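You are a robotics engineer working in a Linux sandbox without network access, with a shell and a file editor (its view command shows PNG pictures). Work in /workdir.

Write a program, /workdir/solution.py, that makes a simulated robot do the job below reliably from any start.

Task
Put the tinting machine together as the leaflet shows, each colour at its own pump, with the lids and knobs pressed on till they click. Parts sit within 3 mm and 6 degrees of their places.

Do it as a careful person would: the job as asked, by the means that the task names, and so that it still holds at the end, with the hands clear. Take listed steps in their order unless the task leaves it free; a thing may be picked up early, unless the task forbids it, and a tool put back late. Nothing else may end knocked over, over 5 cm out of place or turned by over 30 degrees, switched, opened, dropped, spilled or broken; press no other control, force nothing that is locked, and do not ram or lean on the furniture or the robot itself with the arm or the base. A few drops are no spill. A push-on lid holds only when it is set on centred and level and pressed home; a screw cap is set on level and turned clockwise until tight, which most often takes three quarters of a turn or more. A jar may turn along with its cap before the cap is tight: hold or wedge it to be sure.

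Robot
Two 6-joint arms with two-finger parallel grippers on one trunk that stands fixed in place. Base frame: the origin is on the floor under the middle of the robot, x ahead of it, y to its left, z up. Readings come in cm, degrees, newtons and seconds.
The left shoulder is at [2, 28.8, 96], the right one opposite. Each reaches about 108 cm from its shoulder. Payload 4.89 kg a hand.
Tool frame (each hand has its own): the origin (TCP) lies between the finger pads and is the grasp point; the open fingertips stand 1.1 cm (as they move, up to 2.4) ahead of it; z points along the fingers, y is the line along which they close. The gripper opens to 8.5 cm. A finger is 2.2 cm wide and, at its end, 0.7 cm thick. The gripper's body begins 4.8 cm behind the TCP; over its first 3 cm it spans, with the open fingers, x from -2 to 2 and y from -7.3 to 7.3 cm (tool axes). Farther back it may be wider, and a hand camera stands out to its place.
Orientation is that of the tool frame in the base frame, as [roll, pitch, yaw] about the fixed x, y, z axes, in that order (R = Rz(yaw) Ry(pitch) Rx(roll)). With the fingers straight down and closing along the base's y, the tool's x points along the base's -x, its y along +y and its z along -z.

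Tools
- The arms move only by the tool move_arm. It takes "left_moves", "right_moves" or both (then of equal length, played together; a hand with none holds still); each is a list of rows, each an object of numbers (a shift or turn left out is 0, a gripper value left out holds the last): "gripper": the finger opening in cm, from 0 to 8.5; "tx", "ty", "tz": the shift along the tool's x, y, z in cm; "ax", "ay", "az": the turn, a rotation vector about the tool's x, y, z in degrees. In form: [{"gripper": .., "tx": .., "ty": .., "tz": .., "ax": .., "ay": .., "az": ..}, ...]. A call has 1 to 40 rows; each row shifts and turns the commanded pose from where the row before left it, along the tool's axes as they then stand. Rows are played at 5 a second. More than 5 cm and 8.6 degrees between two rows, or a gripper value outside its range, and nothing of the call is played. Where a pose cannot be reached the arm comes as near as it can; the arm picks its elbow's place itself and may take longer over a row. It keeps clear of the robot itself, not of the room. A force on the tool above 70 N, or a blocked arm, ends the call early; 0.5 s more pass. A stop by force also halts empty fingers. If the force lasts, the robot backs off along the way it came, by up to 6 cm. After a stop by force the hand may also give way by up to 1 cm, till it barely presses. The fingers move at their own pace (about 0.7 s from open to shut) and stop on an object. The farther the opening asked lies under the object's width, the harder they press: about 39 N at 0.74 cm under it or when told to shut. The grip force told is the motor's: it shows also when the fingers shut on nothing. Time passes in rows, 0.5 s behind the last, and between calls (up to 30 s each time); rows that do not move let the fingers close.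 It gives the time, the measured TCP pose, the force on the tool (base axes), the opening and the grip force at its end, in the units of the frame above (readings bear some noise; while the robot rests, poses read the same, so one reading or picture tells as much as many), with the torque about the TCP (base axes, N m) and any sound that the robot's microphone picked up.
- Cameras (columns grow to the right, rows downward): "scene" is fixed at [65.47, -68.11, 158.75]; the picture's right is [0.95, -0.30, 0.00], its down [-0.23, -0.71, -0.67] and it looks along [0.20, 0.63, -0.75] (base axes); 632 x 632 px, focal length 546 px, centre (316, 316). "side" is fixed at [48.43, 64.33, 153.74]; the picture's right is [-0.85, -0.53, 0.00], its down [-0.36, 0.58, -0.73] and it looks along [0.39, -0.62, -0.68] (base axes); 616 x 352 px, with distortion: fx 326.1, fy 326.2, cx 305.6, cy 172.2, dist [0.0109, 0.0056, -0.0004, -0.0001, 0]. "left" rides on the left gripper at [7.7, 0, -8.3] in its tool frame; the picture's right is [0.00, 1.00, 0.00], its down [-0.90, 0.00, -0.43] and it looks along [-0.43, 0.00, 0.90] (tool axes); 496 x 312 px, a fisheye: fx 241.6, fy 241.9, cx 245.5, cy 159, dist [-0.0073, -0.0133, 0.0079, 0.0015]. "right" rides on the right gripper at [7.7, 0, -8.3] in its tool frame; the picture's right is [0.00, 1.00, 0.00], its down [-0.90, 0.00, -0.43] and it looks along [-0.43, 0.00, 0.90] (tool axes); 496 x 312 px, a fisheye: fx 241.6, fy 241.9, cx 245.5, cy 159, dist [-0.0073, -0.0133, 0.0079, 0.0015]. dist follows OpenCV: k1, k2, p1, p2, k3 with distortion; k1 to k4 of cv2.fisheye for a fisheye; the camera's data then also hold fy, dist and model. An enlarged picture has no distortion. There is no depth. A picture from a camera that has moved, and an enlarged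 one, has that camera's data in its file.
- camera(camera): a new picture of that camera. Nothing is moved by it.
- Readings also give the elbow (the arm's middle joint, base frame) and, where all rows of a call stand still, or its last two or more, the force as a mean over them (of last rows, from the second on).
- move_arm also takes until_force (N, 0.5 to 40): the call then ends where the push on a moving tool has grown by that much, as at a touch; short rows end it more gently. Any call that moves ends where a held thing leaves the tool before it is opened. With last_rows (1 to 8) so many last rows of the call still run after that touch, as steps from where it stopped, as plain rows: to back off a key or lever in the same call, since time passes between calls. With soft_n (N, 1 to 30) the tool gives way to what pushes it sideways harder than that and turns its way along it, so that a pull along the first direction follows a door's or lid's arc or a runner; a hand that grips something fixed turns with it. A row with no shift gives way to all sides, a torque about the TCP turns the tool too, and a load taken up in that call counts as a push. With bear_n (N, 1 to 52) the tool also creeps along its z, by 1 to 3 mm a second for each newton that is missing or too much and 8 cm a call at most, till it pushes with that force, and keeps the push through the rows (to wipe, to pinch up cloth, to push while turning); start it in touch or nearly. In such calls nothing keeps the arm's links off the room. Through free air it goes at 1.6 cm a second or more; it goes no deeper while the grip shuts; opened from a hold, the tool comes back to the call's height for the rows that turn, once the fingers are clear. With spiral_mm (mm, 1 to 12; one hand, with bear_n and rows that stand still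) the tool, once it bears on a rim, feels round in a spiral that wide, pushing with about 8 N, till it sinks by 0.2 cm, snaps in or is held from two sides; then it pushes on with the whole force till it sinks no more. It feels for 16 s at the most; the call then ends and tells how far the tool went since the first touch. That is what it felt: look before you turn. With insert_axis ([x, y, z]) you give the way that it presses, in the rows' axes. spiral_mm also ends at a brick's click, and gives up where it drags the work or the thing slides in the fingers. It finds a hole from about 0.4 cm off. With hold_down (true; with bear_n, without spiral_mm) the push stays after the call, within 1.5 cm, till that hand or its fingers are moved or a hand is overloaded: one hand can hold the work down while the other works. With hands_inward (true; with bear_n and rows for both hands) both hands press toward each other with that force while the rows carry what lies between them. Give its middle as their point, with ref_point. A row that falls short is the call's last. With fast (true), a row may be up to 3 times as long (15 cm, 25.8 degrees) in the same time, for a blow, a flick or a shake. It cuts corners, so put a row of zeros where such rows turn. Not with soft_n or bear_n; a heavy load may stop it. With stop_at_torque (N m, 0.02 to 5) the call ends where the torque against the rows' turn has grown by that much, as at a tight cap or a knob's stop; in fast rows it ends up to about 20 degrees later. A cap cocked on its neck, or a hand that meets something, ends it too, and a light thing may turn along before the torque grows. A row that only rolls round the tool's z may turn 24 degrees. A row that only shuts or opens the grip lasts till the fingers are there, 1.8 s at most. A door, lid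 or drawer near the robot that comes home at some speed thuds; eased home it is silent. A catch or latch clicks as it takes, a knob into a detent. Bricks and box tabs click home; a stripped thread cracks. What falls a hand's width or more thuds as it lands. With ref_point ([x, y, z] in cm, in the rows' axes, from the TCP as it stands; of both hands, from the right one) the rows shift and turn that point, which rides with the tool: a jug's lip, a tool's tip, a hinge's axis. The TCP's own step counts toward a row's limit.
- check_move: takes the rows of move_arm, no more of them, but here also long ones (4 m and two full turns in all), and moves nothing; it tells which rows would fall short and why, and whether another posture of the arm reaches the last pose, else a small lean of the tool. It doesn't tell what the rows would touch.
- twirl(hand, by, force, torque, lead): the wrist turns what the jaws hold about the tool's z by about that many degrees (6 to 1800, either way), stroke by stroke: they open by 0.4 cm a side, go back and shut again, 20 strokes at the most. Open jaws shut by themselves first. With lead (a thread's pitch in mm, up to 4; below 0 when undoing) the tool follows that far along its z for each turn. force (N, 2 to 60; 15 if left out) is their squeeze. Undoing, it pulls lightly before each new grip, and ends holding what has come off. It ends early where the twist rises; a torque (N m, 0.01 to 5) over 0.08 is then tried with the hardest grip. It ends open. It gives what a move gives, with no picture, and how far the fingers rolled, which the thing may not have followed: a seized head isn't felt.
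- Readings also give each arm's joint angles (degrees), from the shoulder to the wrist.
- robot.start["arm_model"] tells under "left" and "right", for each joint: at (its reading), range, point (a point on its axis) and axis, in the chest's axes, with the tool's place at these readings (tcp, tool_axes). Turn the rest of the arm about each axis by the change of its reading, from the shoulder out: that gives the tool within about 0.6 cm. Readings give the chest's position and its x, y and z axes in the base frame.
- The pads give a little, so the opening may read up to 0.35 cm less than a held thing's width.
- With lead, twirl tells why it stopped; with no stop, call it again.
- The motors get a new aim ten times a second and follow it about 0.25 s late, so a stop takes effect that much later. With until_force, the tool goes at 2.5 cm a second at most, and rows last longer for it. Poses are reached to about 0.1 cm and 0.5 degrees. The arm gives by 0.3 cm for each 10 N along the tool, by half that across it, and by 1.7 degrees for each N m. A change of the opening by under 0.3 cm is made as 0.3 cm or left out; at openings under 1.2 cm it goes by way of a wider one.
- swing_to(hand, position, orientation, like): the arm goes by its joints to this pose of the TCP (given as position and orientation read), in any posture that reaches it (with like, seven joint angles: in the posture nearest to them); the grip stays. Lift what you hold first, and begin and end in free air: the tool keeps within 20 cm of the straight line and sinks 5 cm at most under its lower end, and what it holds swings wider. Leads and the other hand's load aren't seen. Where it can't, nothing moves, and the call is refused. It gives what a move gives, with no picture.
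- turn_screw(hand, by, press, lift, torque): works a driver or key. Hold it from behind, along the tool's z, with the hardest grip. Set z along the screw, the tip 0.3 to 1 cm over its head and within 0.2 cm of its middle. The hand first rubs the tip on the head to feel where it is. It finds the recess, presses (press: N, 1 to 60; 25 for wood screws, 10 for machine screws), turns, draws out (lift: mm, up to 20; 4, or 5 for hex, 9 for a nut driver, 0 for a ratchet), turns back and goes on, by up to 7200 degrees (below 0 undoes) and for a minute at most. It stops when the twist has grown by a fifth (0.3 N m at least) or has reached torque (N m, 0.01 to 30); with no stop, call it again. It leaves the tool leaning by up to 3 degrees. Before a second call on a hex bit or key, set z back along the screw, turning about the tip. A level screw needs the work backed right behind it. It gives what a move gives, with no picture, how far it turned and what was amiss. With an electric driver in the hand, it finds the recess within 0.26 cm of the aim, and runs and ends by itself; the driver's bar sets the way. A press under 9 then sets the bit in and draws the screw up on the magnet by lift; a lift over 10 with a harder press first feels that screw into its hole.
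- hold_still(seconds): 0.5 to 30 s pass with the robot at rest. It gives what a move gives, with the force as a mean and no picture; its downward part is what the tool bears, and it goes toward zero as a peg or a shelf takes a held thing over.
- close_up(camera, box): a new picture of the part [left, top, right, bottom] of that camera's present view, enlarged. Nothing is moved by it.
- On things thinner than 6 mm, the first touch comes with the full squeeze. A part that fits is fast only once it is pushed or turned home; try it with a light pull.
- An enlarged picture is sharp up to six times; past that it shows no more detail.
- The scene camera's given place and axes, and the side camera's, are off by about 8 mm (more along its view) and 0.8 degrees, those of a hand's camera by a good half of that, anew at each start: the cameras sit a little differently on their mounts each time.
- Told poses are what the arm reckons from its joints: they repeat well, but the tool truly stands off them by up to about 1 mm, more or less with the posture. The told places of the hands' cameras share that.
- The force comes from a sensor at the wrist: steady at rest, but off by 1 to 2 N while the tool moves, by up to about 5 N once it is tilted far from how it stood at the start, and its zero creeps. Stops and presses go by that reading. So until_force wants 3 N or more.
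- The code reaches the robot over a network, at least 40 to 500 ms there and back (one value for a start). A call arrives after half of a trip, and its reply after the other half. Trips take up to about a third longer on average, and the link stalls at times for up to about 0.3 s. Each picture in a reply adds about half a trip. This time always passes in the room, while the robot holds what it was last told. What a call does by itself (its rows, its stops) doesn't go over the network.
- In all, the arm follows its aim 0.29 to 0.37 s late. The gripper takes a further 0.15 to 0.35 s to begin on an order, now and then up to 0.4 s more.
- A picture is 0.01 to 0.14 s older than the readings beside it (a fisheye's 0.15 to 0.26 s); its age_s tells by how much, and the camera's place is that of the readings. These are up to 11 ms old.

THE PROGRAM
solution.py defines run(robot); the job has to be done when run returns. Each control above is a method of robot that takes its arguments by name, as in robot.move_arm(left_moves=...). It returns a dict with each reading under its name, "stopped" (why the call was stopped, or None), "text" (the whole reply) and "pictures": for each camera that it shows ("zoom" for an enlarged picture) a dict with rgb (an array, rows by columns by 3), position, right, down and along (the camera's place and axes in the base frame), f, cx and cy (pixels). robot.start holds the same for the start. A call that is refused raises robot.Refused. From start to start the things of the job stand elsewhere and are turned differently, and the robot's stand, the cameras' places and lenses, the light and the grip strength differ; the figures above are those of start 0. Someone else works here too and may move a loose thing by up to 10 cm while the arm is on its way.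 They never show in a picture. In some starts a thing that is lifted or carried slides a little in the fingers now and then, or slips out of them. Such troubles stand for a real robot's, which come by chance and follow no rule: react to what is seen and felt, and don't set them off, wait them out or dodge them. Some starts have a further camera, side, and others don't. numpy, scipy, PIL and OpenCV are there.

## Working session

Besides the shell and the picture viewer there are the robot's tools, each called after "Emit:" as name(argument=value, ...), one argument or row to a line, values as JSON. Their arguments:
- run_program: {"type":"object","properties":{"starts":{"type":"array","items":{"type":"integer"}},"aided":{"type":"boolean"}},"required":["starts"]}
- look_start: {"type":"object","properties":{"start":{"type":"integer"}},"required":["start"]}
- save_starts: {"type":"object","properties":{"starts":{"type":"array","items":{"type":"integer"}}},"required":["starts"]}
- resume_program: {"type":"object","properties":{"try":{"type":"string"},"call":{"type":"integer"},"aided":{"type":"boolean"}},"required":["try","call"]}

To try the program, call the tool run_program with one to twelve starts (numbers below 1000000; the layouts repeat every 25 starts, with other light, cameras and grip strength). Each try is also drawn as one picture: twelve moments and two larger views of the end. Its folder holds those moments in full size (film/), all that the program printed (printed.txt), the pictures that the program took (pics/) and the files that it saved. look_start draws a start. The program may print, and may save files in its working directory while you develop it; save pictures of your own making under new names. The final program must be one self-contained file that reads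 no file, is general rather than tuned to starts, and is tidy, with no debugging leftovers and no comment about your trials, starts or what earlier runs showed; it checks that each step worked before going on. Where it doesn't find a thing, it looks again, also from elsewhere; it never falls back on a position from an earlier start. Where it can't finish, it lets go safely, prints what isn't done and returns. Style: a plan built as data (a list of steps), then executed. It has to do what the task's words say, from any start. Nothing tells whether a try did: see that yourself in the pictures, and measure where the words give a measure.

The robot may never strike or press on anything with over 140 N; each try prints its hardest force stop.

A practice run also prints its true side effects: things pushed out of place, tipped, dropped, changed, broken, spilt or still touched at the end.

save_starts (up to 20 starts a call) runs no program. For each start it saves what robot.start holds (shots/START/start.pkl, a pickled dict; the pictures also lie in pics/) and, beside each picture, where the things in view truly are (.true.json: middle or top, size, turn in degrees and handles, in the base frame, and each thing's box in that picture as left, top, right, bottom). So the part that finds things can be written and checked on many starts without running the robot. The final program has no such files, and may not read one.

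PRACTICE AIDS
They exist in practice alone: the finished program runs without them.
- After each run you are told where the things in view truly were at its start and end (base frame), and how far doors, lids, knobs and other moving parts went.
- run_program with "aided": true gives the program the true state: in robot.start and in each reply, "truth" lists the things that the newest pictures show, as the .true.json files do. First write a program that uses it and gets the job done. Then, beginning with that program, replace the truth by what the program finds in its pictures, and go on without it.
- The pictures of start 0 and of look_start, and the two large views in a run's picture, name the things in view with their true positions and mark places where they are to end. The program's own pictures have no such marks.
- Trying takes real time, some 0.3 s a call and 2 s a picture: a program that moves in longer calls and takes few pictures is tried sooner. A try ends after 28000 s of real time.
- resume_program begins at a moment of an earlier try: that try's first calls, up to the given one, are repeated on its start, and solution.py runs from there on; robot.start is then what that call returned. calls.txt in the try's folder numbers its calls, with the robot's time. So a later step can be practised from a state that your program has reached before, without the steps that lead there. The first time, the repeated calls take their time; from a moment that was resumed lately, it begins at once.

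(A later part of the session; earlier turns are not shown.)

```bash
cd /workdir; cat dev/p1_math.py dev/p2_shapes.py
```

```text
"""Assembles the tinting machine: canisters, paddles, lids, knobs, plungers.

Lengths are in cm, angles in degrees, forces in N. A pose is a 4 x 4 matrix in the base frame.
Every part's own frame has its origin in the middle of its foot and z along its axis.
"""
import functools
import itertools
from dataclasses import dataclass, field

import cv2
import numpy as np
from scipy import ndimage
from scipy.spatial.transform import Rotation

UP = np.array([0.0, 0.0, 1.0])
SIDES = ("left", "right")
COLOURS = ("red", "yellow", "blue")


class Trouble(Exception):
    """A step did not work out as planned."""


# ------------------------------------------------------------------ geometry

def unit(v):
    v = np.asarray(v, float)
    return v / np.maximum(np.linalg.norm(v, axis=-1, keepdims=True), 1e-9)


def turn(vector):
    """Rotation matrix of a rotation vector in degrees."""
    return Rotation.from_rotvec(vector, degrees=True).as_matrix()


def turn_vector(matrix):
    return Rotation.from_matrix(matrix).as_rotvec(degrees=True)


def angle_between(a, b):
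    return np.degrees(np.arccos(np.clip(np.sum(unit(a) * unit(b), -1), -1, 1)))


def heading(degrees):
    a = np.radians(degrees)
    return np.stack([np.cos(a), np.sin(a), np.zeros_like(a)], -1)


def frame(position=(0, 0, 0), axes=np.eye(3)):
    shape = np.broadcast_shapes(np.shape(position)[:-1], np.shape(axes)[:-2])
    pose = np.zeros(shape + (4, 4))
    pose[..., :3, :3], pose[..., :3, 3], pose[..., 3, 3] = axes, position, 1
    return pose


def axes_from(z, x):
    """Right-handed axes with the given z, and x as near to the given one as can be."""
    z, x = np.broadcast_arrays(unit(z), x)
    y = unit(np.cross(z, x))
    return np.stack([np.cross(y, z), y, z], -1)


def inverse(pose):
    return np.linalg.inv(pose)


def apply(pose, points):
    return np.asarray(points, float) @ np.swapaxes(pose[..., :3, :3], -1, -2) + (
        pose[..., None, :3, 3] if pose.ndim > 2 else pose[:3, 3])


def shifted(pose, shift):
    moved = pose.copy()
    moved[..., :3, 3] += shift
    return moved


def gap(a, b):
    """Distance and angle between two poses."""
    return np.linalg.norm(a[:3, 3] - b[:3, 3]), np.linalg.norm(turn_vector(a[:3, :3].T @ b[:3, :3]))


def straight(a, b, count):
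    """Poses on the straight way from a (left out) to b."""
    t = np.linspace(0, 1, count + 1)[1:, None]
    spin = turn_vector(a[:3, :3].T @ b[:3, :3])
    return frame(a[:3, 3] + t * (b[:3, 3] - a[:3, 3]), a[:3, :3] @ turn(t * spin))


def leaning(azimuth, lean):
    """Tool axes that point down, leaned toward the azimuth; the camera is on the side behind."""
    azimuth, lean = np.broadcast_arrays(np.asarray(azimuth, float), np.radians(lean))
    ahead, lean = heading(azimuth), lean[..., None]
    return axes_from(ahead * np.sin(lean) - UP * np.cos(lean), -ahead * np.cos(lean) - UP * np.sin(lean))


# ------------------------------------------------------------------ solids

@dataclass
class Lines:
    """Samples along the edges of a solid, as seen from one eye point."""
    points: np.ndarray
    along: np.ndarray     # the edge's direction
    out: np.ndarray       # a direction that leads out of the solid
    strong: np.ndarray    # an outline, not just a crease or a change of paint
    paint: np.ndarray     # the paint inside an outline, else ""

    def __getitem__(self, keep):
        return Lines(*(column[keep] for column in vars(self).values()))

    @staticmethod
    def join(pieces):
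        return Lines(*map(np.concatenate, zip(*(vars(piece).values() for piece in pieces))))


class Lathe:
    """A solid of revolution. Its profile is rows of (r, z, paint of the face that follows)."""

    def __init__(self, profile, at=(0, 0, 0), seen=True):
        self.at, self.seen = np.array(at, float), seen
        self.rz = np.array([row[:2] for row in profile], float)
        self.paint = np.array([row[2] for row in profile[:-1]])
        self.step = np.diff(self.rz, axis=0)
        self.length = np.linalg.norm(self.step, axis=1)
        self.normal = unit(self.step[:, ::-1] * [1, -1])
        corners = np.flatnonzero(self.rz[1:-1, 0] > 0) + 1
        counts = np.clip(np.round(self.rz[corners, 0] * 22).astype(int), 14, 48)
        self.corner = np.repeat(corners, counts)
        self.corner_way = heading(np.concatenate([np.arange(n) * 360 / n for n in counts]))
        sides = np.flatnonzero(np.abs(self.step[:, 1]) > 0.2)
        counts = np.ceil(self.length[sides] / 0.31).astype(int)
        self.side = np.repeat(sides, counts)
        self.side_part = np.concatenate([[]] + [(np.arange(n) + 0.5) / n for n in counts])

    def _spin(self, rz, way):
        return rz[:, :1] * way + rz[:, 1:] * UP

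    def lines(self, eye):
        eye, k, way = eye - self.at, self.corner, self.corner_way
        points = self._spin(self.rz[k], way)
        normals = [self._spin(self.normal[k + d], way) for d in (-1, 0)]
        before, after = (np.sum(n * (eye - points), 1) > 0 for n in normals)
        outline = before != after
        paint = np.where(outline, self.paint[np.where(before, k - 1, k)], "")
        pieces = [Lines(points + self.at, np.cross(UP, way), unit(sum(normals)), outline, paint)[before | after]]
        k = self.side
        rz, normal = self.rz[k] + self.side_part[:, None] * self.step[k], self.normal[k]
        cosine = (rz[:, 0] - normal[:, 1] * (eye[2] - rz[:, 1]) / normal[:, 0]) / max(np.hypot(*eye[:2]), 1e-6)
        for sign in (-1, 1):
            way = heading(np.degrees(np.arctan2(eye[1], eye[0]) + sign * np.arccos(np.clip(cosine, -1, 1))))
            pieces.append(Lines(self._spin(rz, way) + self.at, unit(self._spin(self.step[k], way)),
                                self._spin(normal, way), np.ones(len(k), bool), self.paint[k])
                          [(np.abs(cosine) < 1) & (normal[:, 0] > 0)])
        return Lines.join(pieces)

    def hides(self, points, eye):
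        """Whether the solid lies between the points and the eye."""
        p, d = (points - self.at)[:, None], (eye - points)[:, None]
        (r, z), (dr, dz) = self.rz[:-1].T, self.step.T
        dz = np.where(np.abs(dz) < 1e-3, 1e-3, dz)
        r0, r1 = r + (p[..., 2] - z) * dr / dz, d[..., 2] * dr / dz
        a = d[..., 0] ** 2 + d[..., 1] ** 2 - r1 ** 2
        b = p[..., 0] * d[..., 0] + p[..., 1] * d[..., 1] - r0 * r1
        square = b * b - a * (p[..., 0] ** 2 + p[..., 1] ** 2 - r0 ** 2)
        hidden = np.zeros(len(points), bool)
        for sign in (-1, 1):
            t = (sign * np.sqrt(np.maximum(square, 0)) - b) / np.where(a == 0, 1e-9, a)
            part = (p[..., 2] + t * d[..., 2] - z) / dz
            hidden |= np.any((square > 0) & (t > 0) & (t < 1) & (part >= 0) & (part <= 1), 1)
        return hidden

    def skin(self, spacing):
        """Points spread over the surface, their normals and their paints."""
        area = 2 * np.pi * (self.rz[:-1, 0] + self.step[:, 0] / 2) * self.length
        n = np.arange(int(area.sum() / spacing ** 2) + 4) + 0.5
        place = np.interp(n / len(n) * area.sum(), np.r_[0, np.cumsum(area)], np.arange(len(self.rz)))
        k, way = place.astype(int), heading(n * 137.508)
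        rz = self.rz[k] + (place - k)[:, None] * self.step[k]
        return self._spin(rz, way) + self.at, self._spin(self.normal[k], way), self.paint[k]

    def corners(self):
        return np.concatenate([self._spin(self.rz, way) + self.at for way in heading(np.arange(0, 360, 22.5))])

    def distance(self, points):
        """Distance from the profile, taken as filled up to the axis; below zero inside."""
        x, y, z = (points - self.at).T
        sides = np.flatnonzero(self.step[:, 1] > 0)
        (r0, z0), (r1, z1) = self.rz[sides].T[..., None], self.rz[sides + 1].T[..., None]
        radial, axial = np.sqrt(x * x + y * y) - np.maximum(r0, r1), np.maximum(z0 - z, z - z1)
        return np.where((radial > 0) & (axial > 0), np.sqrt(radial ** 2 + axial ** 2), np.maximum(radial, axial)).min(0)


class Prism:
    """A convex outline in the x-z plane, counterclockwise, drawn out along y and then placed."""

    def __init__(self, outline, half, paint, pose=np.eye(4), seen=True):
        self.paint, self.seen = paint, seen
        ring = np.insert(np.array(outline, float), 1, 0, axis=1)
        n, side = len(ring), np.array([0, half, 0.0])
        self.vertices = apply(pose, np.r_[ring - side, ring + side])
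        normals = np.r_[unit(np.cross([0, 1, 0], np.roll(ring, -1, 0) - ring)), [[0, -1, 0], [0, 1, 0]]]
        self.normal = normals @ pose[:3, :3].T
        self.level = (self.vertices @ self.normal.T).max(0)
        edges = np.array([row for k in range(n) for row in (
            (k, (k + 1) % n, k, n), (n + k, n + (k + 1) % n, k, n + 1), (k, n + k, (k - 1) % n, k))])
        start, step = self.vertices[edges[:, 0]], self.vertices[edges[:, 1]] - self.vertices[edges[:, 0]]
        counts = np.round(np.linalg.norm(step, axis=1) ** 0.8 / 0.41).astype(int)
        k = np.repeat(np.arange(len(edges)), counts)
        part = np.concatenate([(np.arange(c) + 0.5) / max(c, 1) for c in counts])
        self.points, self.along, self.faces = start[k] + part[:, None] * step[k], unit(step[k]), edges[k, 2:]

    def lines(self, eye):
        facing = (self.normal @ eye > self.level)[self.faces]
        outline = facing[:, 0] != facing[:, 1]
        return Lines(self.points, self.along, unit(self.normal[self.faces].sum(1)), outline,
                     np.where(outline, self.paint, ""))[facing.any(1)]

    def hides(self, points, eye):
        room, rate = self.level - points @ self.normal.T, (eye - points) @ self.normal.T
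        t = room / np.where(rate == 0, 1e-9, rate)
        return np.where(rate < 0, t, 0).max(1).clip(0) < np.where(rate >= 0, t, 1).min(1).clip(None, 1)

    def skin(self, spacing):
        low, high = self.vertices.min(0), self.vertices.max(0)
        counts = np.ceil((high - low) / spacing).astype(int)
        grid = low + (np.indices(counts).reshape(3, -1).T + 0.5) / counts * (high - low)
        depth = self.level - grid @ self.normal.T
        point, face = np.nonzero((depth < spacing * 0.7) & (depth.min(1, keepdims=True) > 0))
        return (grid[point] + depth[point, face, None] * self.normal[face], self.normal[face],
                np.full(len(face), self.paint))

    def corners(self):
        return self.vertices

    def distance(self, points):
        return (self.normal @ points.T - self.level[:, None]).max(0)


def box(x, y, z, paint="", seen=False):
    """A block given by its ranges along the three axes."""
    outline = [(x[0], z[0]), (x[1], z[0]), (x[1], z[1]), (x[0], z[1])]
    return Prism(outline, (y[1] - y[0]) / 2, paint, frame([0, (y[0] + y[1]) / 2, 0]), seen)


class Shape:
    """A rigid thing made of solids."""

    def __init__(self, solids, spacing=0.6):
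        self.solids = solids
        self.corners = np.concatenate([solid.corners() for solid in solids])
        self.middle = (self.corners.min(0) + self.corners.max(0)) / 2
        self.radius = np.linalg.norm(self.corners - self.middle, axis=1).max()
        self.height = self.corners[:, 2].max()
        self.skin, self.normals, self.paints = map(np.concatenate, zip(*(s.skin(spacing) for s in solids)))

    def hides(self, points, eye):
        ray = unit(eye - points)
        near = np.linalg.norm(np.cross(self.middle - points, ray), axis=1) < self.radius
        hidden = np.zeros(len(points), bool)
        if near.any():
            hidden[near] = np.any([solid.hides(points[near], eye) for solid in self.solids], 0)
        return hidden

    def lines(self, eye):
        lines = Lines.join([solid.lines(eye) for solid in self.solids if solid.seen])
        return lines[~self.hides(lines.points + 0.015 * lines.out + 0.05 * unit(eye - lines.points), eye)]

    def distance(self, points):
        return np.min([solid.distance(points.reshape(-1, 3)) for solid in self.solids], 0).reshape(points.shape[:-1])


def canister_shape(colour):
    return Shape([Lathe([(r, z, colour) for r, z in (
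        (0, 0), (2.46, 0), (2.6, 0.14), (2.6, 7.3), (2.52, 7.6), (2.39, 7.6), (2.28, 7.5), (2.28, 0.3), (0, 0.3))])],
        spacing=1.1)


def paddle_shape(_):
    fin = [(-1.91, 0), (1.91, 0), (2.16, 0.3), (2.16, 4.0), (0, 5.29), (-2.16, 4.0), (-2.16, 0.3)]
    shaft = Lathe([(r, z, "white") for r, z in ((0, 0), (0.38, 0), (0.38, 9.45), (0.26, 9.7), (0, 9.7))])
    return Shape([shaft] + [Prism(fin, 0.14, "white", frame(axes=turn(UP * a))) for a in (0, 90)], spacing=0.7)


def lid_shape(_):
    return Shape([Lathe([(r, z, "black") for r, z in (
        (1.5, 0.9), (2.63, 0.9), (2.63, 0), (2.94, 0), (2.94, 1.1), (2.86, 1.2), (0.89, 1.2), (0.8, 1.5),
        (0.47, 1.5), (0.47, 0.9), (1.5, 0.9))])], spacing=0.8)


def knob_shape(_):
    return Shape([Lathe([(r, z, "grey") for r, z in (
        (0, 1.2), (0.42, 1.2), (0.42, 0.1), (0.52, 0), (0.8, 0), (0.8, 0.4), (1.3, 0.56), (1.3, 1.66),
        (1.15, 1.8), (0, 1.8))])], spacing=0.45)


def plunger_shape(colour):
    return Shape([Lathe([
        (0, 0, "white"), (0.47, 0, "white"), (0.64, 0.15, "white"), (0.64, 0.52, ""), (0.64, 0.69, "white"),
        (0.64, 1.12, ""), (0.64, 1.28, "white"), (0.64, 5, colour), (1.19, 5, colour), (1.19, 6.3, colour),
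        (1.01, 6.6, colour), (0, 6.6, colour)])], spacing=0.5)


STATIONS = (-9.0, 0.0, 9.0)
DECK_HALF, DECK, RING_Y, PUMP_Y, PUMP_TOP = np.array([14, 6.2]), 2.62, 2.58, -3.8, 8.22


def dot_place(x):
    return np.array([x + 2.9, -4.0, DECK])


def machine_shape(colours):
    solids = [box(*np.outer(DECK_HALF, [-1, 1]), (0.3, DECK), "white")]
    for x, colour in zip(STATIONS, colours):
        ring = ((2.9, 0), (3.08, 0), (3.08, 1.1), (2.99, 1.18), (2.79, 1.18), (2.66, 1.0), (2.66, 0), (2.9, 0))
        solids += [
            Lathe([(r, z, "black") for r, z in ring], (x, RING_Y, DECK)),
            Lathe([(0, 0, "steel"), (1.4, 0, "steel"), (1.4, 0.2, "steel"), (1.1, 0.35, "steel"), (1.1, 3.6, colour),
                   (1.1, 4.77, "steel"), (1.1, 5.6, "steel"), (0.77, 5.6, "steel"), (0.65, 5.47, "black"),
                   (0.65, 0.5, "black"), (0, 0.5, "black")], (x, PUMP_Y, DECK)),
            Lathe([(0, 0, "white"), (0.87, 0, colour), (0, 0.02, colour)], dot_place(x)),
            box((x - 0.35, x + 0.35), (-7.5, PUMP_Y), (DECK + 0.3, DECK + 1.7), "steel"),
            box((x - 0.4, x + 0.4), (PUMP_Y, RING_Y - 3), (DECK, DECK + 0.8), "black")]
    return Shape(solids, spacing=1.2)


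TRAY_HALF, TRAY_THICKNESS, SOCKETS = np.array([11.2, 40.0]), 0.9, (-20, -28, -36)


def tray_shape():
    """The board that the parts come on; its origin is in the middle of its top."""
    socket = [(0, 0, "wood"), (1.39, 0, "wood"), (1.39, 1.5, "wood"), (0.72, 1.5, "black"), (0.72, 0.05, "black"),
              (0, 0.05, "black")]
    board = box(*np.outer(TRAY_HALF, [-1, 1]), (-TRAY_THICKNESS, 0), "wood", True)
    return Shape([board] + [Lathe(socket, (-0.2, y, 0)) for y in SOCKETS], spacing=3)



def attitudes(tilt, directions=1, spins=(0,)):
    """Turns that tilt a thing toward so many directions, spun about its own axis."""
    return [turn(UP * a) @ turn([0, tilt, 0]) @ turn(UP * spin)
            for a in np.arange(directions) * 360 / directions for spin in spins]


@dataclass(eq=False)
class Kind:
    """A kind of part: how it is recognised, gripped and mounted."""
    name: str
    make: object           # builds its shape from its colour
    colours: tuple
    turns: list            # the ways it may lie about, in groups that are searched apart
    rests: tuple           # tilts at which it can be set down
    grips: tuple           # stretches of its axis to grip: width, then lowest, best and highest place
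    seat: tuple            # y and z of its foot in the machine's frame, once mounted
    entry: float           # how far it travels into or onto its guide
    short: float           # it is in once it has no farther than this to go
    guides: tuple = ()     # the parts that it is threaded into or onto, in that order, if not the machine
    press: tuple = ()      # for a part that clicks: height of the face to press and the finger opening for it

    def seat_pose(self, machine_pose, station):
        return machine_pose @ frame([station, *self.seat])


CANISTER = Kind("canister", canister_shape, COLOURS, [attitudes(0) + attitudes(16, 8), attitudes(90, 16), attitudes(180)],
                rests=(0, 90), grips=((5.2, 1.5, 6.3, 7.3),), seat=(RING_Y, DECK), entry=1.2, short=0.5)
PADDLE = Kind("paddle", paddle_shape, ("",) * 3,
              [attitudes(0, 1, range(0, 90, 15)) + attitudes(7, 4, range(0, 90, 15)),
               attitudes(90, 30, (45,)) + attitudes(97, 30, (45,))],
              rests=(0, 90), grips=((0.76, 5.5, 8.6, 9.45), (3.25, 0.3, 2.2, 4.0)),
              seat=(RING_Y, DECK + 0.37), entry=7.25, short=2.5, guides=("canister",))
LID = Kind("lid", lid_shape, ("",) * 3, [attitudes(0) + attitudes(14, 6), attitudes(180)],
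           rests=(0, 69), grips=((5.88, 0, 0.55, 1.1),), seat=(RING_Y, DECK + 6.85), entry=3.25, short=0.55, guides=("paddle", "canister"),
           press=(1.2, 2.6))
KNOB = Kind("knob", knob_shape, ("",) * 3,
            [[axes] for axes in attitudes(0) + attitudes(45, 8) + attitudes(90, 12) + attitudes(180)],
            rests=(0, 48, 90), grips=((2.6, 0.56, 1.1, 1.66),), seat=(RING_Y, DECK + 9.08), entry=1.0, short=0.55, guides=("paddle",),
            press=(1.8, 0.0))
PLUNGER = Kind("plunger", plunger_shape, COLOURS, [attitudes(0), attitudes(80, 24) + attitudes(92, 24), attitudes(180)],
               rests=(84,), grips=((2.38, 5, 5.65, 6.3), (1.28, 0.2, 3.0, 5)), seat=(PUMP_Y, PUMP_TOP - 5), entry=5.0, short=1.5)
KINDS = (CANISTER, PADDLE, LID, KNOB, PLUNGER)
```

```bash
cd /workdir; cat dev/p6_bench.py dev/p7_plan.py
```

```text
# ------------------------------------------------------------------ the bench

WORK_AREA = np.array([[45, -40, 74], [110, 40, 98]])    # where the machine is looked for
TALLEST = 12.5                                           # no loose thing stands higher than this
CLOTH = 0.5                                              # thickness of the drop cloth
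LIKELY = 0.32                                            # the least score at which a part counts as seen
COARSE, FINE = (0.5, 0.4, 0.3, 0.2, 0.15, 0.1, 0.07), (0.25, 0.15, 0.1, 0.07)    # reaches for fitting
LOOSE, LEVEL = (1, 1, 1, 12, 12, 12), (1, 1, 0.01, 0.01, 0.01, 12)               # spreads for fitting
SURE, ENOUGH, TRACED = 0.42, 18, 0.3
HELD, SLID = (0.12, 0.04, 0.2, 1, 2, 10), (0.3, 0.04, 0.5, 1, 6, 10)
ON_DECK, ON_LIDS = TRAY_THICKNESS + DECK + np.array([1.2, 8.6])
PARTS_AREA = np.array([[-17, -56], [29, 54]])
CLEAR_AREA = (36, 75)                                    # ahead of and beside the tray's middle; beyond is clutter


class Bench:
    """What is known of the things on the bench, and ways for the hands among them."""

    def __init__(self):
        self.machine, self.tray = Thing(machine_shape(("",) * 3)), Thing(tray_shape())
        self.parts = [Thing(kind.make(colour), kind, colour) for kind in KINDS for colour in kind.colours]
        self.colours = self.table = None
        self.floor = WORK_AREA[1, 2]    # the hands stay above this height
        self.setbacks = []              # poses of the tool at which a grasp went wrong

    @property
    def tops(self):
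        """No loose thing reaches above this height."""
        return self.floor if self.table is None else self.table + TALLEST

    def things(self, *leave_out):
        return [t for t in [self.machine, self.tray] + self.parts if t.pose is not None and t not in leave_out]

    def near(self, point, distance, *leave_out):
        return [t for t in self.things(*leave_out) if np.linalg.norm(t.middle - point) < t.shape.radius + distance]

    def read_colours(self, views):
        """The colour of each station, from the dot beside its pump."""
        votes = np.zeros((3, 3))
        dots = apply(self.machine.pose, [dot_place(x) + 0.1 * UP for x in STATIONS])
        for view in views:
            votes += view.shows(dots, [self.machine])[:, None] * np.transpose(
                [view.paints(view.project(dots))[colour] for colour in COLOURS])
        order = max(itertools.permutations(range(3)), key=lambda order: votes[range(3), order].sum())
        self.colours = [COLOURS[k] for k in order]
        self.machine.shape = machine_shape(self.colours)

    def find_tray(self, views):
        foot, shape = self.machine.pose[:3, 3], self.tray.shape
        volume = Volume(views, foot - [26, 62, TRAY_THICKNESS], foot + [26, 62, 2.2], 0.45, [self.machine])
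        turns = turn(np.outer([a + b for a in np.arange(-6, 6.1, 1.5) for b in (0, 180)], UP))
        poses = [fit(shape, pose, views, COARSE, [1, 1, 0.25, 0.01, 0.01, 2], [self.machine])
                 for _, pose in volume.search(shape, turns, 1, 3)]
        self.tray.pose = max(poses, key=lambda pose: likeness(shape, pose, views, [self.machine]).evidence)
        self.table = self.tray.pose[2, 3] - TRAY_THICKNESS

    def ground(self, point):
        """The heights that a thing here may stand on."""
        over = min(TRAY_HALF - np.abs(apply(inverse(self.tray.pose), point))[:2])
        return ([self.tray.pose[2, 3]] * int(over > -1) + [self.table, self.table + CLOTH] * int(over < 1)
                + [self.machine.pose[2, 3] + DECK] * int(self.over_deck(point)))

    def over_deck(self, point):
        return np.all(np.abs(apply(inverse(self.machine.pose), point))[:2] < DECK_HALF)

    def refine(self, shape, pose, views, others):
        """The pose near this one that fits the pictures best, and its likeness. A level pose is preferred."""
        pose = fit(shape, pose, views, FINE, LOOSE, others)
        options = [(pose, 1.0)]
        if abs(pose[2, 2]) > 0.93:
            axes = axes_from(UP * np.sign(pose[2, 2]), pose[:3, 0])
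            middle = apply(pose, shape.middle)
            for height in self.ground(middle):
                place = np.r_[middle[:2], height + shape.height / 2]
                if abs(place[2] - middle[2]) < 0.7:
                    options.append((fit(shape, frame(place - axes @ shape.middle, axes), views, FINE, LEVEL, others), 1.1))
        judged = [(pose, likeness(shape, pose, views, others), bonus) for pose, bonus in options]
        pose, like, bonus = max(judged, key=lambda row: row[1].evidence * row[2])
        like.evidence *= bonus
        return pose, like

    def sightings(self, shape, guesses, views):
        """Poses near these guesses at which the pictures show a shape, the most likely first."""
        found = []
        for pose in guesses:
            near = self.near(pose[:3, 3], 12, self.tray)
            seen_in = views_of(pose, shape, views, near)
            pose = fit(shape, pose, seen_in, COARSE[:4], (1, 1, 1, 25, 25, 25), near)
            if likeness(shape, pose, seen_in[:2], near).score > LIKELY / 2:
                found.append(self.refine(shape, pose, seen_in, near))
        return sorted((row for row in found if row[1].score > LIKELY and row[1].merit > ENOUGH),
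                      key=lambda row: -row[1].merit)

    def find_parts(self, views, low, high, rise=TRAY_THICKNESS):
        """Looks between two corners for the parts whose place is not known, resting up to `rise` over the table."""
        close = max(high - low) < 20
        least = 0.12 if close else 0.22
        for kind in (CANISTER, LID, PADDLE, PLUNGER, KNOB):
            missing = [part for part in self.parts if part.kind is kind and part.pose is None]
            if missing:
                volume = Volume(views, [*low, self.table], [*high, self.table + rise + 11.6], 0.4, self.things(self.tray))
            for colour in {part.colour: 0 for part in missing}:
                wanted = [part for part in missing if part.colour == colour]
                shape = wanted[0].shape
                guesses = [part.last for part in wanted if part.last is not None] + [
                    pose for turns in kind.turns
                    for _, pose in volume.search(shape, turns, round(rise / 0.4) + 1, 2 + 2 * len(wanted), least)]
                for pose, like in self.sightings(shape, guesses, views):
                    if wanted and self.vacant(kind, shape, pose):
                        part = wanted.pop()
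                        part.pose = pose
                        middle = np.linalg.norm(part.middle[:2] - (low + high) / 2) < 5
                        part.doubt = not (close and middle or like.score > SURE and self.stands_on_tray(part))

    def vacant(self, kind, shape, pose):
        """Whether a part could be here, given the things that are known."""
        skin, middle = apply(pose, shape.skin), apply(pose, shape.middle)
        sunk = np.any([skin[:, 2] < self.table - 0.3] + [t.distance(skin) < -0.3 for t in self.things(self.tray)], 0)
        return sunk.mean() < 0.1 and all(np.linalg.norm(middle - t.middle) > 2 for t in self.things() if t.kind is kind)

    def stands_on_tray(self, part):
        foot = apply(inverse(self.tray.pose), part.shape.corners[part.shape.corners[:, 2] < 0.2] @ part.pose[:3, :3].T
                     + part.pose[:3, 3])
        return part.pose[2, 2] > 0.9999 and np.all(np.abs(foot) < [*TRAY_HALF, 0.25])

    def forget_absent(self, views):
        """Forgets the places of the loose parts that these pictures should show and do not."""
        for part in self.things(self.machine, self.tray):
            others = self.near(part.middle, 12, part, self.tray)
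            seen_in = views_of(part.pose, part.shape, views, others)
            if part.station is None and len(seen_in) > 1:
                if self.refine(part.shape, part.pose, seen_in, others)[1].score < LIKELY:
                    part.forget()

    def mounted(self, name, station):
        return next((part for part in self.parts if part.kind.name == name and part.station == station), None)

    def free_stations(self, part):
        return [station for station, colour in zip(STATIONS, self.colours)
                if part.colour in ("", colour) and not self.mounted(part.kind.name, station)]

    def move_machine(self, pose):
        """Takes a new place and heading for the machine, and for what is mounted on it."""
        pose = frame([*pose[:2, 3], self.machine.pose[2, 3]], axes_from(self.machine.pose[:3, 2], pose[:3, 0]))
        change = pose @ inverse(self.machine.pose)
        for thing in self.things(self.tray):
            if thing is self.machine or thing.station is not None:
                thing.pose = change @ thing.pose

    def room(self, points, *leave_out, leeway=0):
        """How far points are from the nearest thing, the table or the clutter beyond the clear area, up to 3 cm."""
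        flat = np.ascontiguousarray(points.reshape(-1, 3).T)
        room = flat[2] - self.floor
        if self.tray.pose is not None:
            x, y, _ = flat - self.tray.pose[:3, 3:]
            room = np.minimum(room - CLOTH * (x > 0), leeway + np.minimum(CLEAR_AREA[0] - x, CLEAR_AREA[1] - np.abs(y)))
        for thing in self.things(*leave_out):
            corners = apply(thing.pose, thing.shape.corners)[..., None]
            near = np.all((flat > corners.min(0) - 3) & (flat < corners.max(0) + 3), 0)
            if near.any():
                room[near] = np.minimum(room[near], thing.distance(flat[:, near].T))
        return np.minimum(room, 3).reshape(points.shape[:-1])

    def slack(self, hand, poses, width, *leave_out, leeway=0):
        """How much room the gripper and the arm have to spare at each pose; below zero where they lack it."""
        points, margins = hand_points(round(width, 1))
        joints, reached = hand.chain.joints(poses)
        centres, radii = hand.chain.balls(joints)
        gripper = (self.room(apply(poses, points), *leave_out, leeway=leeway) - margins).min(-1)
        arm = self.room(centres - radii[:, None] * UP, *leave_out, leeway=leeway).min(-1) - 1
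        for thing in self.things(self.tray, *leave_out):
            near = np.linalg.norm(centres - thing.middle, axis=-1).min(-1) < thing.shape.radius + 8
            if near.any():
                arm[near] = np.minimum(arm[near], (thing.distance(centres[near]) - radii - 0.5).min(-1))
        return np.where(reached, np.minimum(arm, gripper), -9)

    def way(self, hand, goal, width):
        """Poses that lead from where the hand is to the goal, well clear of everything.
        If it can, the hand crosses the bench high enough to miss even a thing that has been moved."""
        load = apply(hand.held, hand.holding.shape.skin) if hand.holding else np.zeros((1, 3))
        hull = np.r_[hand_points(round(width, 1))[0][::4], load]

        def raised(pose, height):
            inward = unit((hand.chain.base - pose[:3, 3]) * [1, 1, 0])
            options = np.array([shifted(pose, (height - pose[2, 3]) * UP + back * inward) for back in range(30)])
            return options[np.argmax(hand.chain.joints(options)[1])]

        def clearances(poses):
            spare = np.minimum(*(self.slack(hand, poses, w, hand.holding, leeway=3) for w in (hand.width, width)))
            spare = np.minimum(spare, self.room(apply(poses, load), hand.holding, leeway=3).min(-1) - 0.3)
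            return np.where(hand.chain.joints(poses)[1], spare, 9), apply(poses, hull)[..., 2].min(-1)

        ends, options = np.array([hand.pose, goal]), []
        end_slack, end_height = clearances(ends)
        for lift in (None, 0, 3, 6, 10, 15, 22):
            tops = [] if lift is None else [raised(end, ends[:, 2, 3].max() + lift) for end in ends]
            legs = [hand.chain.sweep(a, b) for a, b in itertools.pairwise([hand.pose, *tops, goal])]
            poses = np.concatenate([np.r_[leg, leg[-1:]] for leg in legs])[:-1]    # a pause keeps each corner sharp
            dense = np.concatenate([straight(a, b, 4) for a, b in itertools.pairwise([hand.pose, *poses])])
            (slack, height), away = clearances(dense), dense[:, :3, 3] - ends[:, None, :3, 3]
            ample = np.minimum((end_slack[:, None] - 0.3 + 0.2 * np.linalg.norm(away, axis=2)).min(0), 1.5)
            high = np.minimum((end_height[:, None] + 2 * np.linalg.norm(away[..., :2], axis=2) - 6).min(0), self.tops)
            spare = min(np.min(slack - ample), max(np.min(height - high), -0.1))
            if spare >= 0:
                return poses
            if np.all(slack > np.minimum(ample - 0.2, ample / 2)):
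                options.append((spare, poses))
        if not options:
            raise Trouble("no clear way for the hand")
        return max(options, key=lambda row: row[0])[1]


# ------------------------------------------------------------------ choosing grasps

HOVER = 6.0     # how far behind a grasp the hand stops to look
ABOVE = 3.0     # how high over its place a held part is looked at
FIRM = 0.25     # the least length of contact that holds a part
GOOD = 4.0      # a move that costs less than this is taken at once
REGRASP = 5.0   # the cost of setting a part down and gripping it anew
SPINS = frame(axes=turn(np.outer(np.arange(0, 360, 10), UP)))


def backed(pose, distance):
    return shifted(pose, -distance * pose[..., :3, 2])


@dataclass
class Grasps:
    poses: np.ndarray     # of the tool, in the part's frame
    widths: np.ndarray
    costs: np.ndarray


def contact(kind, width, tool):
    """The length of a part's stretch of this width that lies between the pads; `tool` is in the part's frame."""
    _, low, _, high = next(grip for grip in kind.grips if grip[0] == width)
    x, _, z = apply(inverse(tool), np.outer(np.linspace(low, high, 80), UP)).T
    return (high - low) * np.mean(ramp(np.minimum(1.1 - np.abs(x), fingertip(width) - z), 0, 0.45))


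@functools.cache
def grasps(kind):
    """The grasps that hold a part well and do not leave the camera looking down its axis."""
    shape, rows = kind.make(kind.colours[0]), []
    for width, low, best, high in kind.grips:
        points, margins = hand_points(round(width + PLAY, 1))
        for lean, aside, depth in itertools.product(
                [*range(-160, -69, 10), *range(-10, 161, 10)], (-0.5, 0, 0.5),
                (-0.15, 0, 0.15, 0.3, 0.45, 0.6, 0.8, 1.0, 1.3, 1.7)):
            axes = leaning(0, lean)
            pose = frame(best * UP - axes @ [aside, 0, fingertip(width) - depth], axes)
            length = contact(kind, width, pose)
            if length > FIRM and np.all(shape.distance(apply(SPINS[:9:4] @ pose, points)) > 1.5 * margins):
                rows.append((pose, width, 1.2 * max(min(high - low, 1.8) / length - 1, 0) + 0.5 * abs(aside)))
    return Grasps(*map(np.array, zip(*rows)))


def tightness(ground, others, tight):
    """The cost of coming this near to the ground and to other things."""
    cost = 1.5 * np.exp(-ground / 0.25) + 2.5 * np.exp(-others / 0.5)
    return np.where(np.minimum(ground, others) < -tight, np.inf, cost)


class Site:
    """The ways in which one hand can take or leave a part at one pose, with each of some grasps."""

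    def __init__(self, bench, hand, part, pose, holds, rise=2.0, care=1.0, tight=0.0):
        self.bench, self.hand, self.part, self.rise, self.tight = bench, hand, part, rise, tight
        self.pose, self.widths = pose, holds.widths
        self.tools = frame(pose[:3, 3], axes_from(pose[:3, 2], UP + [0.01, 0, 0])) @ SPINS @ holds.poses[:, None]
        self.posture, self.rough = np.full((2,) + self.tools.shape[:2], np.inf)
        lean = angle_between(self.tools[..., :3, 2], -UP)
        chosen = lean < 95
        tools = self.tools[chosen]
        joints, reached = hand.chain.joints(np.stack([tools, shifted(tools, rise * UP)]))
        cost = care * (lean[chosen] / 38) ** 2 + (tools[:, 2, 1] / 0.35) ** 2 + hand.chain.strain(joints).max(0)
        for failed in bench.setbacks:
            same_place = np.linalg.norm((backed(tools, -1.8) - backed(failed, -1.8))[:, :3, 3], axis=1) < 2
            cost += same_place * np.where(np.sum(tools[:, :3, :3] * failed[:3, :3], (1, 2)) > 2.75, 4.5, 1.5)
        self.posture[chosen] = np.where(reached.all(0), cost, np.inf)
        chosen = self.posture < self.posture.min(1, keepdims=True) + 2
        shut = holds.widths[np.nonzero(chosen)[0]]
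        corners = [np.c_[np.full_like(width, x), y * (width / 2 + out), fingertip(width)]
                   for x in (-1.1, 1.1) for y in (-1, 1) for width, out in ((shut + PLAY, 0.8), (shut, 0))]
        tips = apply(self.tools[chosen], np.stack(corners, 1))
        others = bench.room(tips, part, bench.tray).min(-1) - 0.1
        ground = np.minimum(others, bench.tray.distance(tips).min(-1) - 0.1)
        self.rough[chosen] = self.posture[chosen] + tightness(ground, others, tight)
        self.bound = self.rough.min(1)
        self.known = {}

    def best(self, k):
        """The cost and the tool's pose of the best way with grasp k."""
        if k in self.known:
            return self.known[k]
        order = np.argsort(np.where(np.isfinite(self.rough[k]), self.rough[k], self.posture[k] + 99))
        bench, shut, wide, best = self.bench, self.widths[k], self.widths[k] + PLAY, (np.inf, None)
        for spins in np.split(order[np.isfinite(self.posture[k, order])], [3, 10]):
            if len(spins) and best[0] >= self.rough[k, spins[0]] + 0.5:
                tools = self.tools[k, spins]
                stops = np.stack([tools, backed(tools, 2), backed(tools, HOVER), shifted(tools, self.rise * UP)])
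                ground = np.minimum(*(bench.slack(self.hand, tools, width, self.part) for width in (wide, shut)))
                others = bench.slack(self.hand, stops, wide, self.part, bench.tray).min(0)
                costs = self.posture[k, spins] + tightness(ground, others, self.tight)
                best = min(best, (costs.min(), tools[costs.argmin()]), key=lambda row: row[0])
        self.known[k] = best
        return best


@dataclass
class Move:
    """Taking a part with one hand and leaving it elsewhere."""
    cost: float = np.inf
    hand: Hand = None
    part: Thing = None
    width: float = None
    pick: np.ndarray = None    # the tool's pose where it takes the part
    drop: np.ndarray = None    # and where it leaves it
    goal: np.ndarray = None    # the part's pose there
    station: float = None      # None if it is only set down


def cheapest(moves):
    return min(moves, key=lambda move: move.cost, default=Move())


def join(source, target, limit):
    """The best move between two sites of one hand, if one costs less than the limit."""
    holds = grasps(source.part.kind)
    bounds, move = holds.costs + source.bound + target.bound, Move()
    for tried, k in enumerate(np.argsort(bounds)):
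        if bounds[k] + 0.05 * tried >= min(move.cost - 0.2, limit):
            break
        first, pick = source.best(k)
        second, drop = target.best(k) if np.isfinite(first) else (np.inf, None)
        cost = holds.costs[k] + first + second
        if cost < min(move.cost, limit):
            move = Move(cost, source.hand, source.part, holds.widths[k], pick, drop, target.pose)
    return move


class Planner:
    def __init__(self, bench, hands):
        self.bench, self.hands = bench, hands

    def site(self, hand, part, pose, **options):
        return Site(self.bench, hand, part, pose, grasps(part.kind), **options)

    def rest_poses(self, part, hand, tilts):
        """Poses in which a part can be set down at these tilts, on the freest spots within a hand's easy reach."""
        bench, shape = self.bench, part.shape
        grid = np.r_[np.mgrid[-6:6.1:1.5, -35:35.1:1.25, 0:1].reshape(3, -1).T,
                     [(x, y, -TRAY_THICKNESS) for x in (-3, 0, 3) for y in (-48, 48)]]
        spots = apply(bench.tray.pose, grid)
        free = np.min([thing.distance(spots + 2 * UP) for thing in bench.things(part, bench.tray)]
                      + [np.linalg.norm(grid - [0, y, 0], axis=1) - 1 for y in SOCKETS], 0)
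        merit = np.minimum(free, 7) + grid[:, 2] - 0.05 * np.abs(grid[:, 0]) - 0.5 * np.maximum(
            np.linalg.norm((spots - hand.chain.base)[:, :2], axis=1) - 82, 0)
        for _ in range(2):
            spot = spots[np.argmax(merit)]
            merit[np.linalg.norm(spots - spot, axis=1) < 9] = -np.inf
            for tilt in tilts:
                for axes in attitudes(tilt, 8 if tilt else 1, (45,)):
                    pose = frame(spot - np.r_[(axes @ shape.middle)[:2], (shape.corners @ axes[2]).min()], axes)
                    if bench.room(apply(pose, shape.skin) + UP, part).min() > 0.45:
                        yield pose

    def leave(self, hand, poses, rise=2.0):
        """The best move that leaves the held part at one of these poses."""
        hold, moves = Grasps(inverse(hand.held)[None], np.array([hand.width]), np.zeros(1)), []
        for pose in poses:
            cost, tool = Site(self.bench, hand, hand.holding, pose, hold, rise, tight=0.35).best(0)
            moves.append(Move(cost, hand, hand.holding, drop=tool, goal=pose))
        return cheapest(moves)

    def pressing(self, hand, part):
        """A pose of the tool that has the lower edge of its fingertips across the middle of a part's top."""
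        height, opening = part.kind.press
        axes = leaning(0, np.arange(10, 51, 10))
        holds = Grasps(frame(height * UP - axes @ [1.1, 0, fingertip(opening)], axes), np.full(5, opening), np.zeros(5))
        site = Site(self.bench, hand, part, part.pose, holds)
        return min(map(site.best, range(5)), key=lambda row: row[0])

    def next_move(self, wanted):
        """The best way to get one of the pairs (part, station) mounted, or a step toward that."""
        @functools.cache
        def source(hand, part):
            return self.site(hand, part, part.pose)

        @functools.cache
        def seat(hand, part, station):
            return self.site(hand, part, part.kind.seat_pose(self.bench.machine.pose, station),
                             rise=part.kind.entry + ABOVE, care=1.5)

        best = Move()
        for (part, station), hand in sorted(itertools.product(wanted, self.hands), key=lambda row: (
                np.linalg.norm(row[0][0].middle - row[1].chain.base))):
            if best.cost > GOOD and source(hand, part).bound.min() < best.cost:
                move = join(source(hand, part), seat(hand, part, station), best.cost)
                move.station = station
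                best = cheapest([best, move])
        for (part, station), near in itertools.product(dict(wanted).items(), self.hands):
            for pose in self.rest_poses(part, near, part.kind.rests):
                limit = best.cost - REGRASP - 4
                if limit > 2:
                    rests = [self.site(hand, part, pose) for hand in self.hands]
                    first = cheapest(join(source(rest.hand, part), rest, limit) for rest in rests)
                    if first.part:
                        first.cost += REGRASP + cheapest(
                            join(rest, seat(rest.hand, part, station), limit + 4 - first.cost) for rest in rests).cost
                        best = cheapest([best, first])
        if not best.part:    # as a last resort, a part is taken as it lies to where there is more room
            for part, near, hand in itertools.product(dict(wanted), self.hands, self.hands):
                pose = next(self.rest_poses(part, near, [angle_between(part.pose[:3, 2], UP)]), part.pose)
                if gap(pose, part.pose)[0] > 8:
                    best = cheapest([best, join(source(hand, part), self.site(hand, part, pose), np.inf)])
        if not best.part:
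            raise Trouble("no way to grip it")
        return best
```

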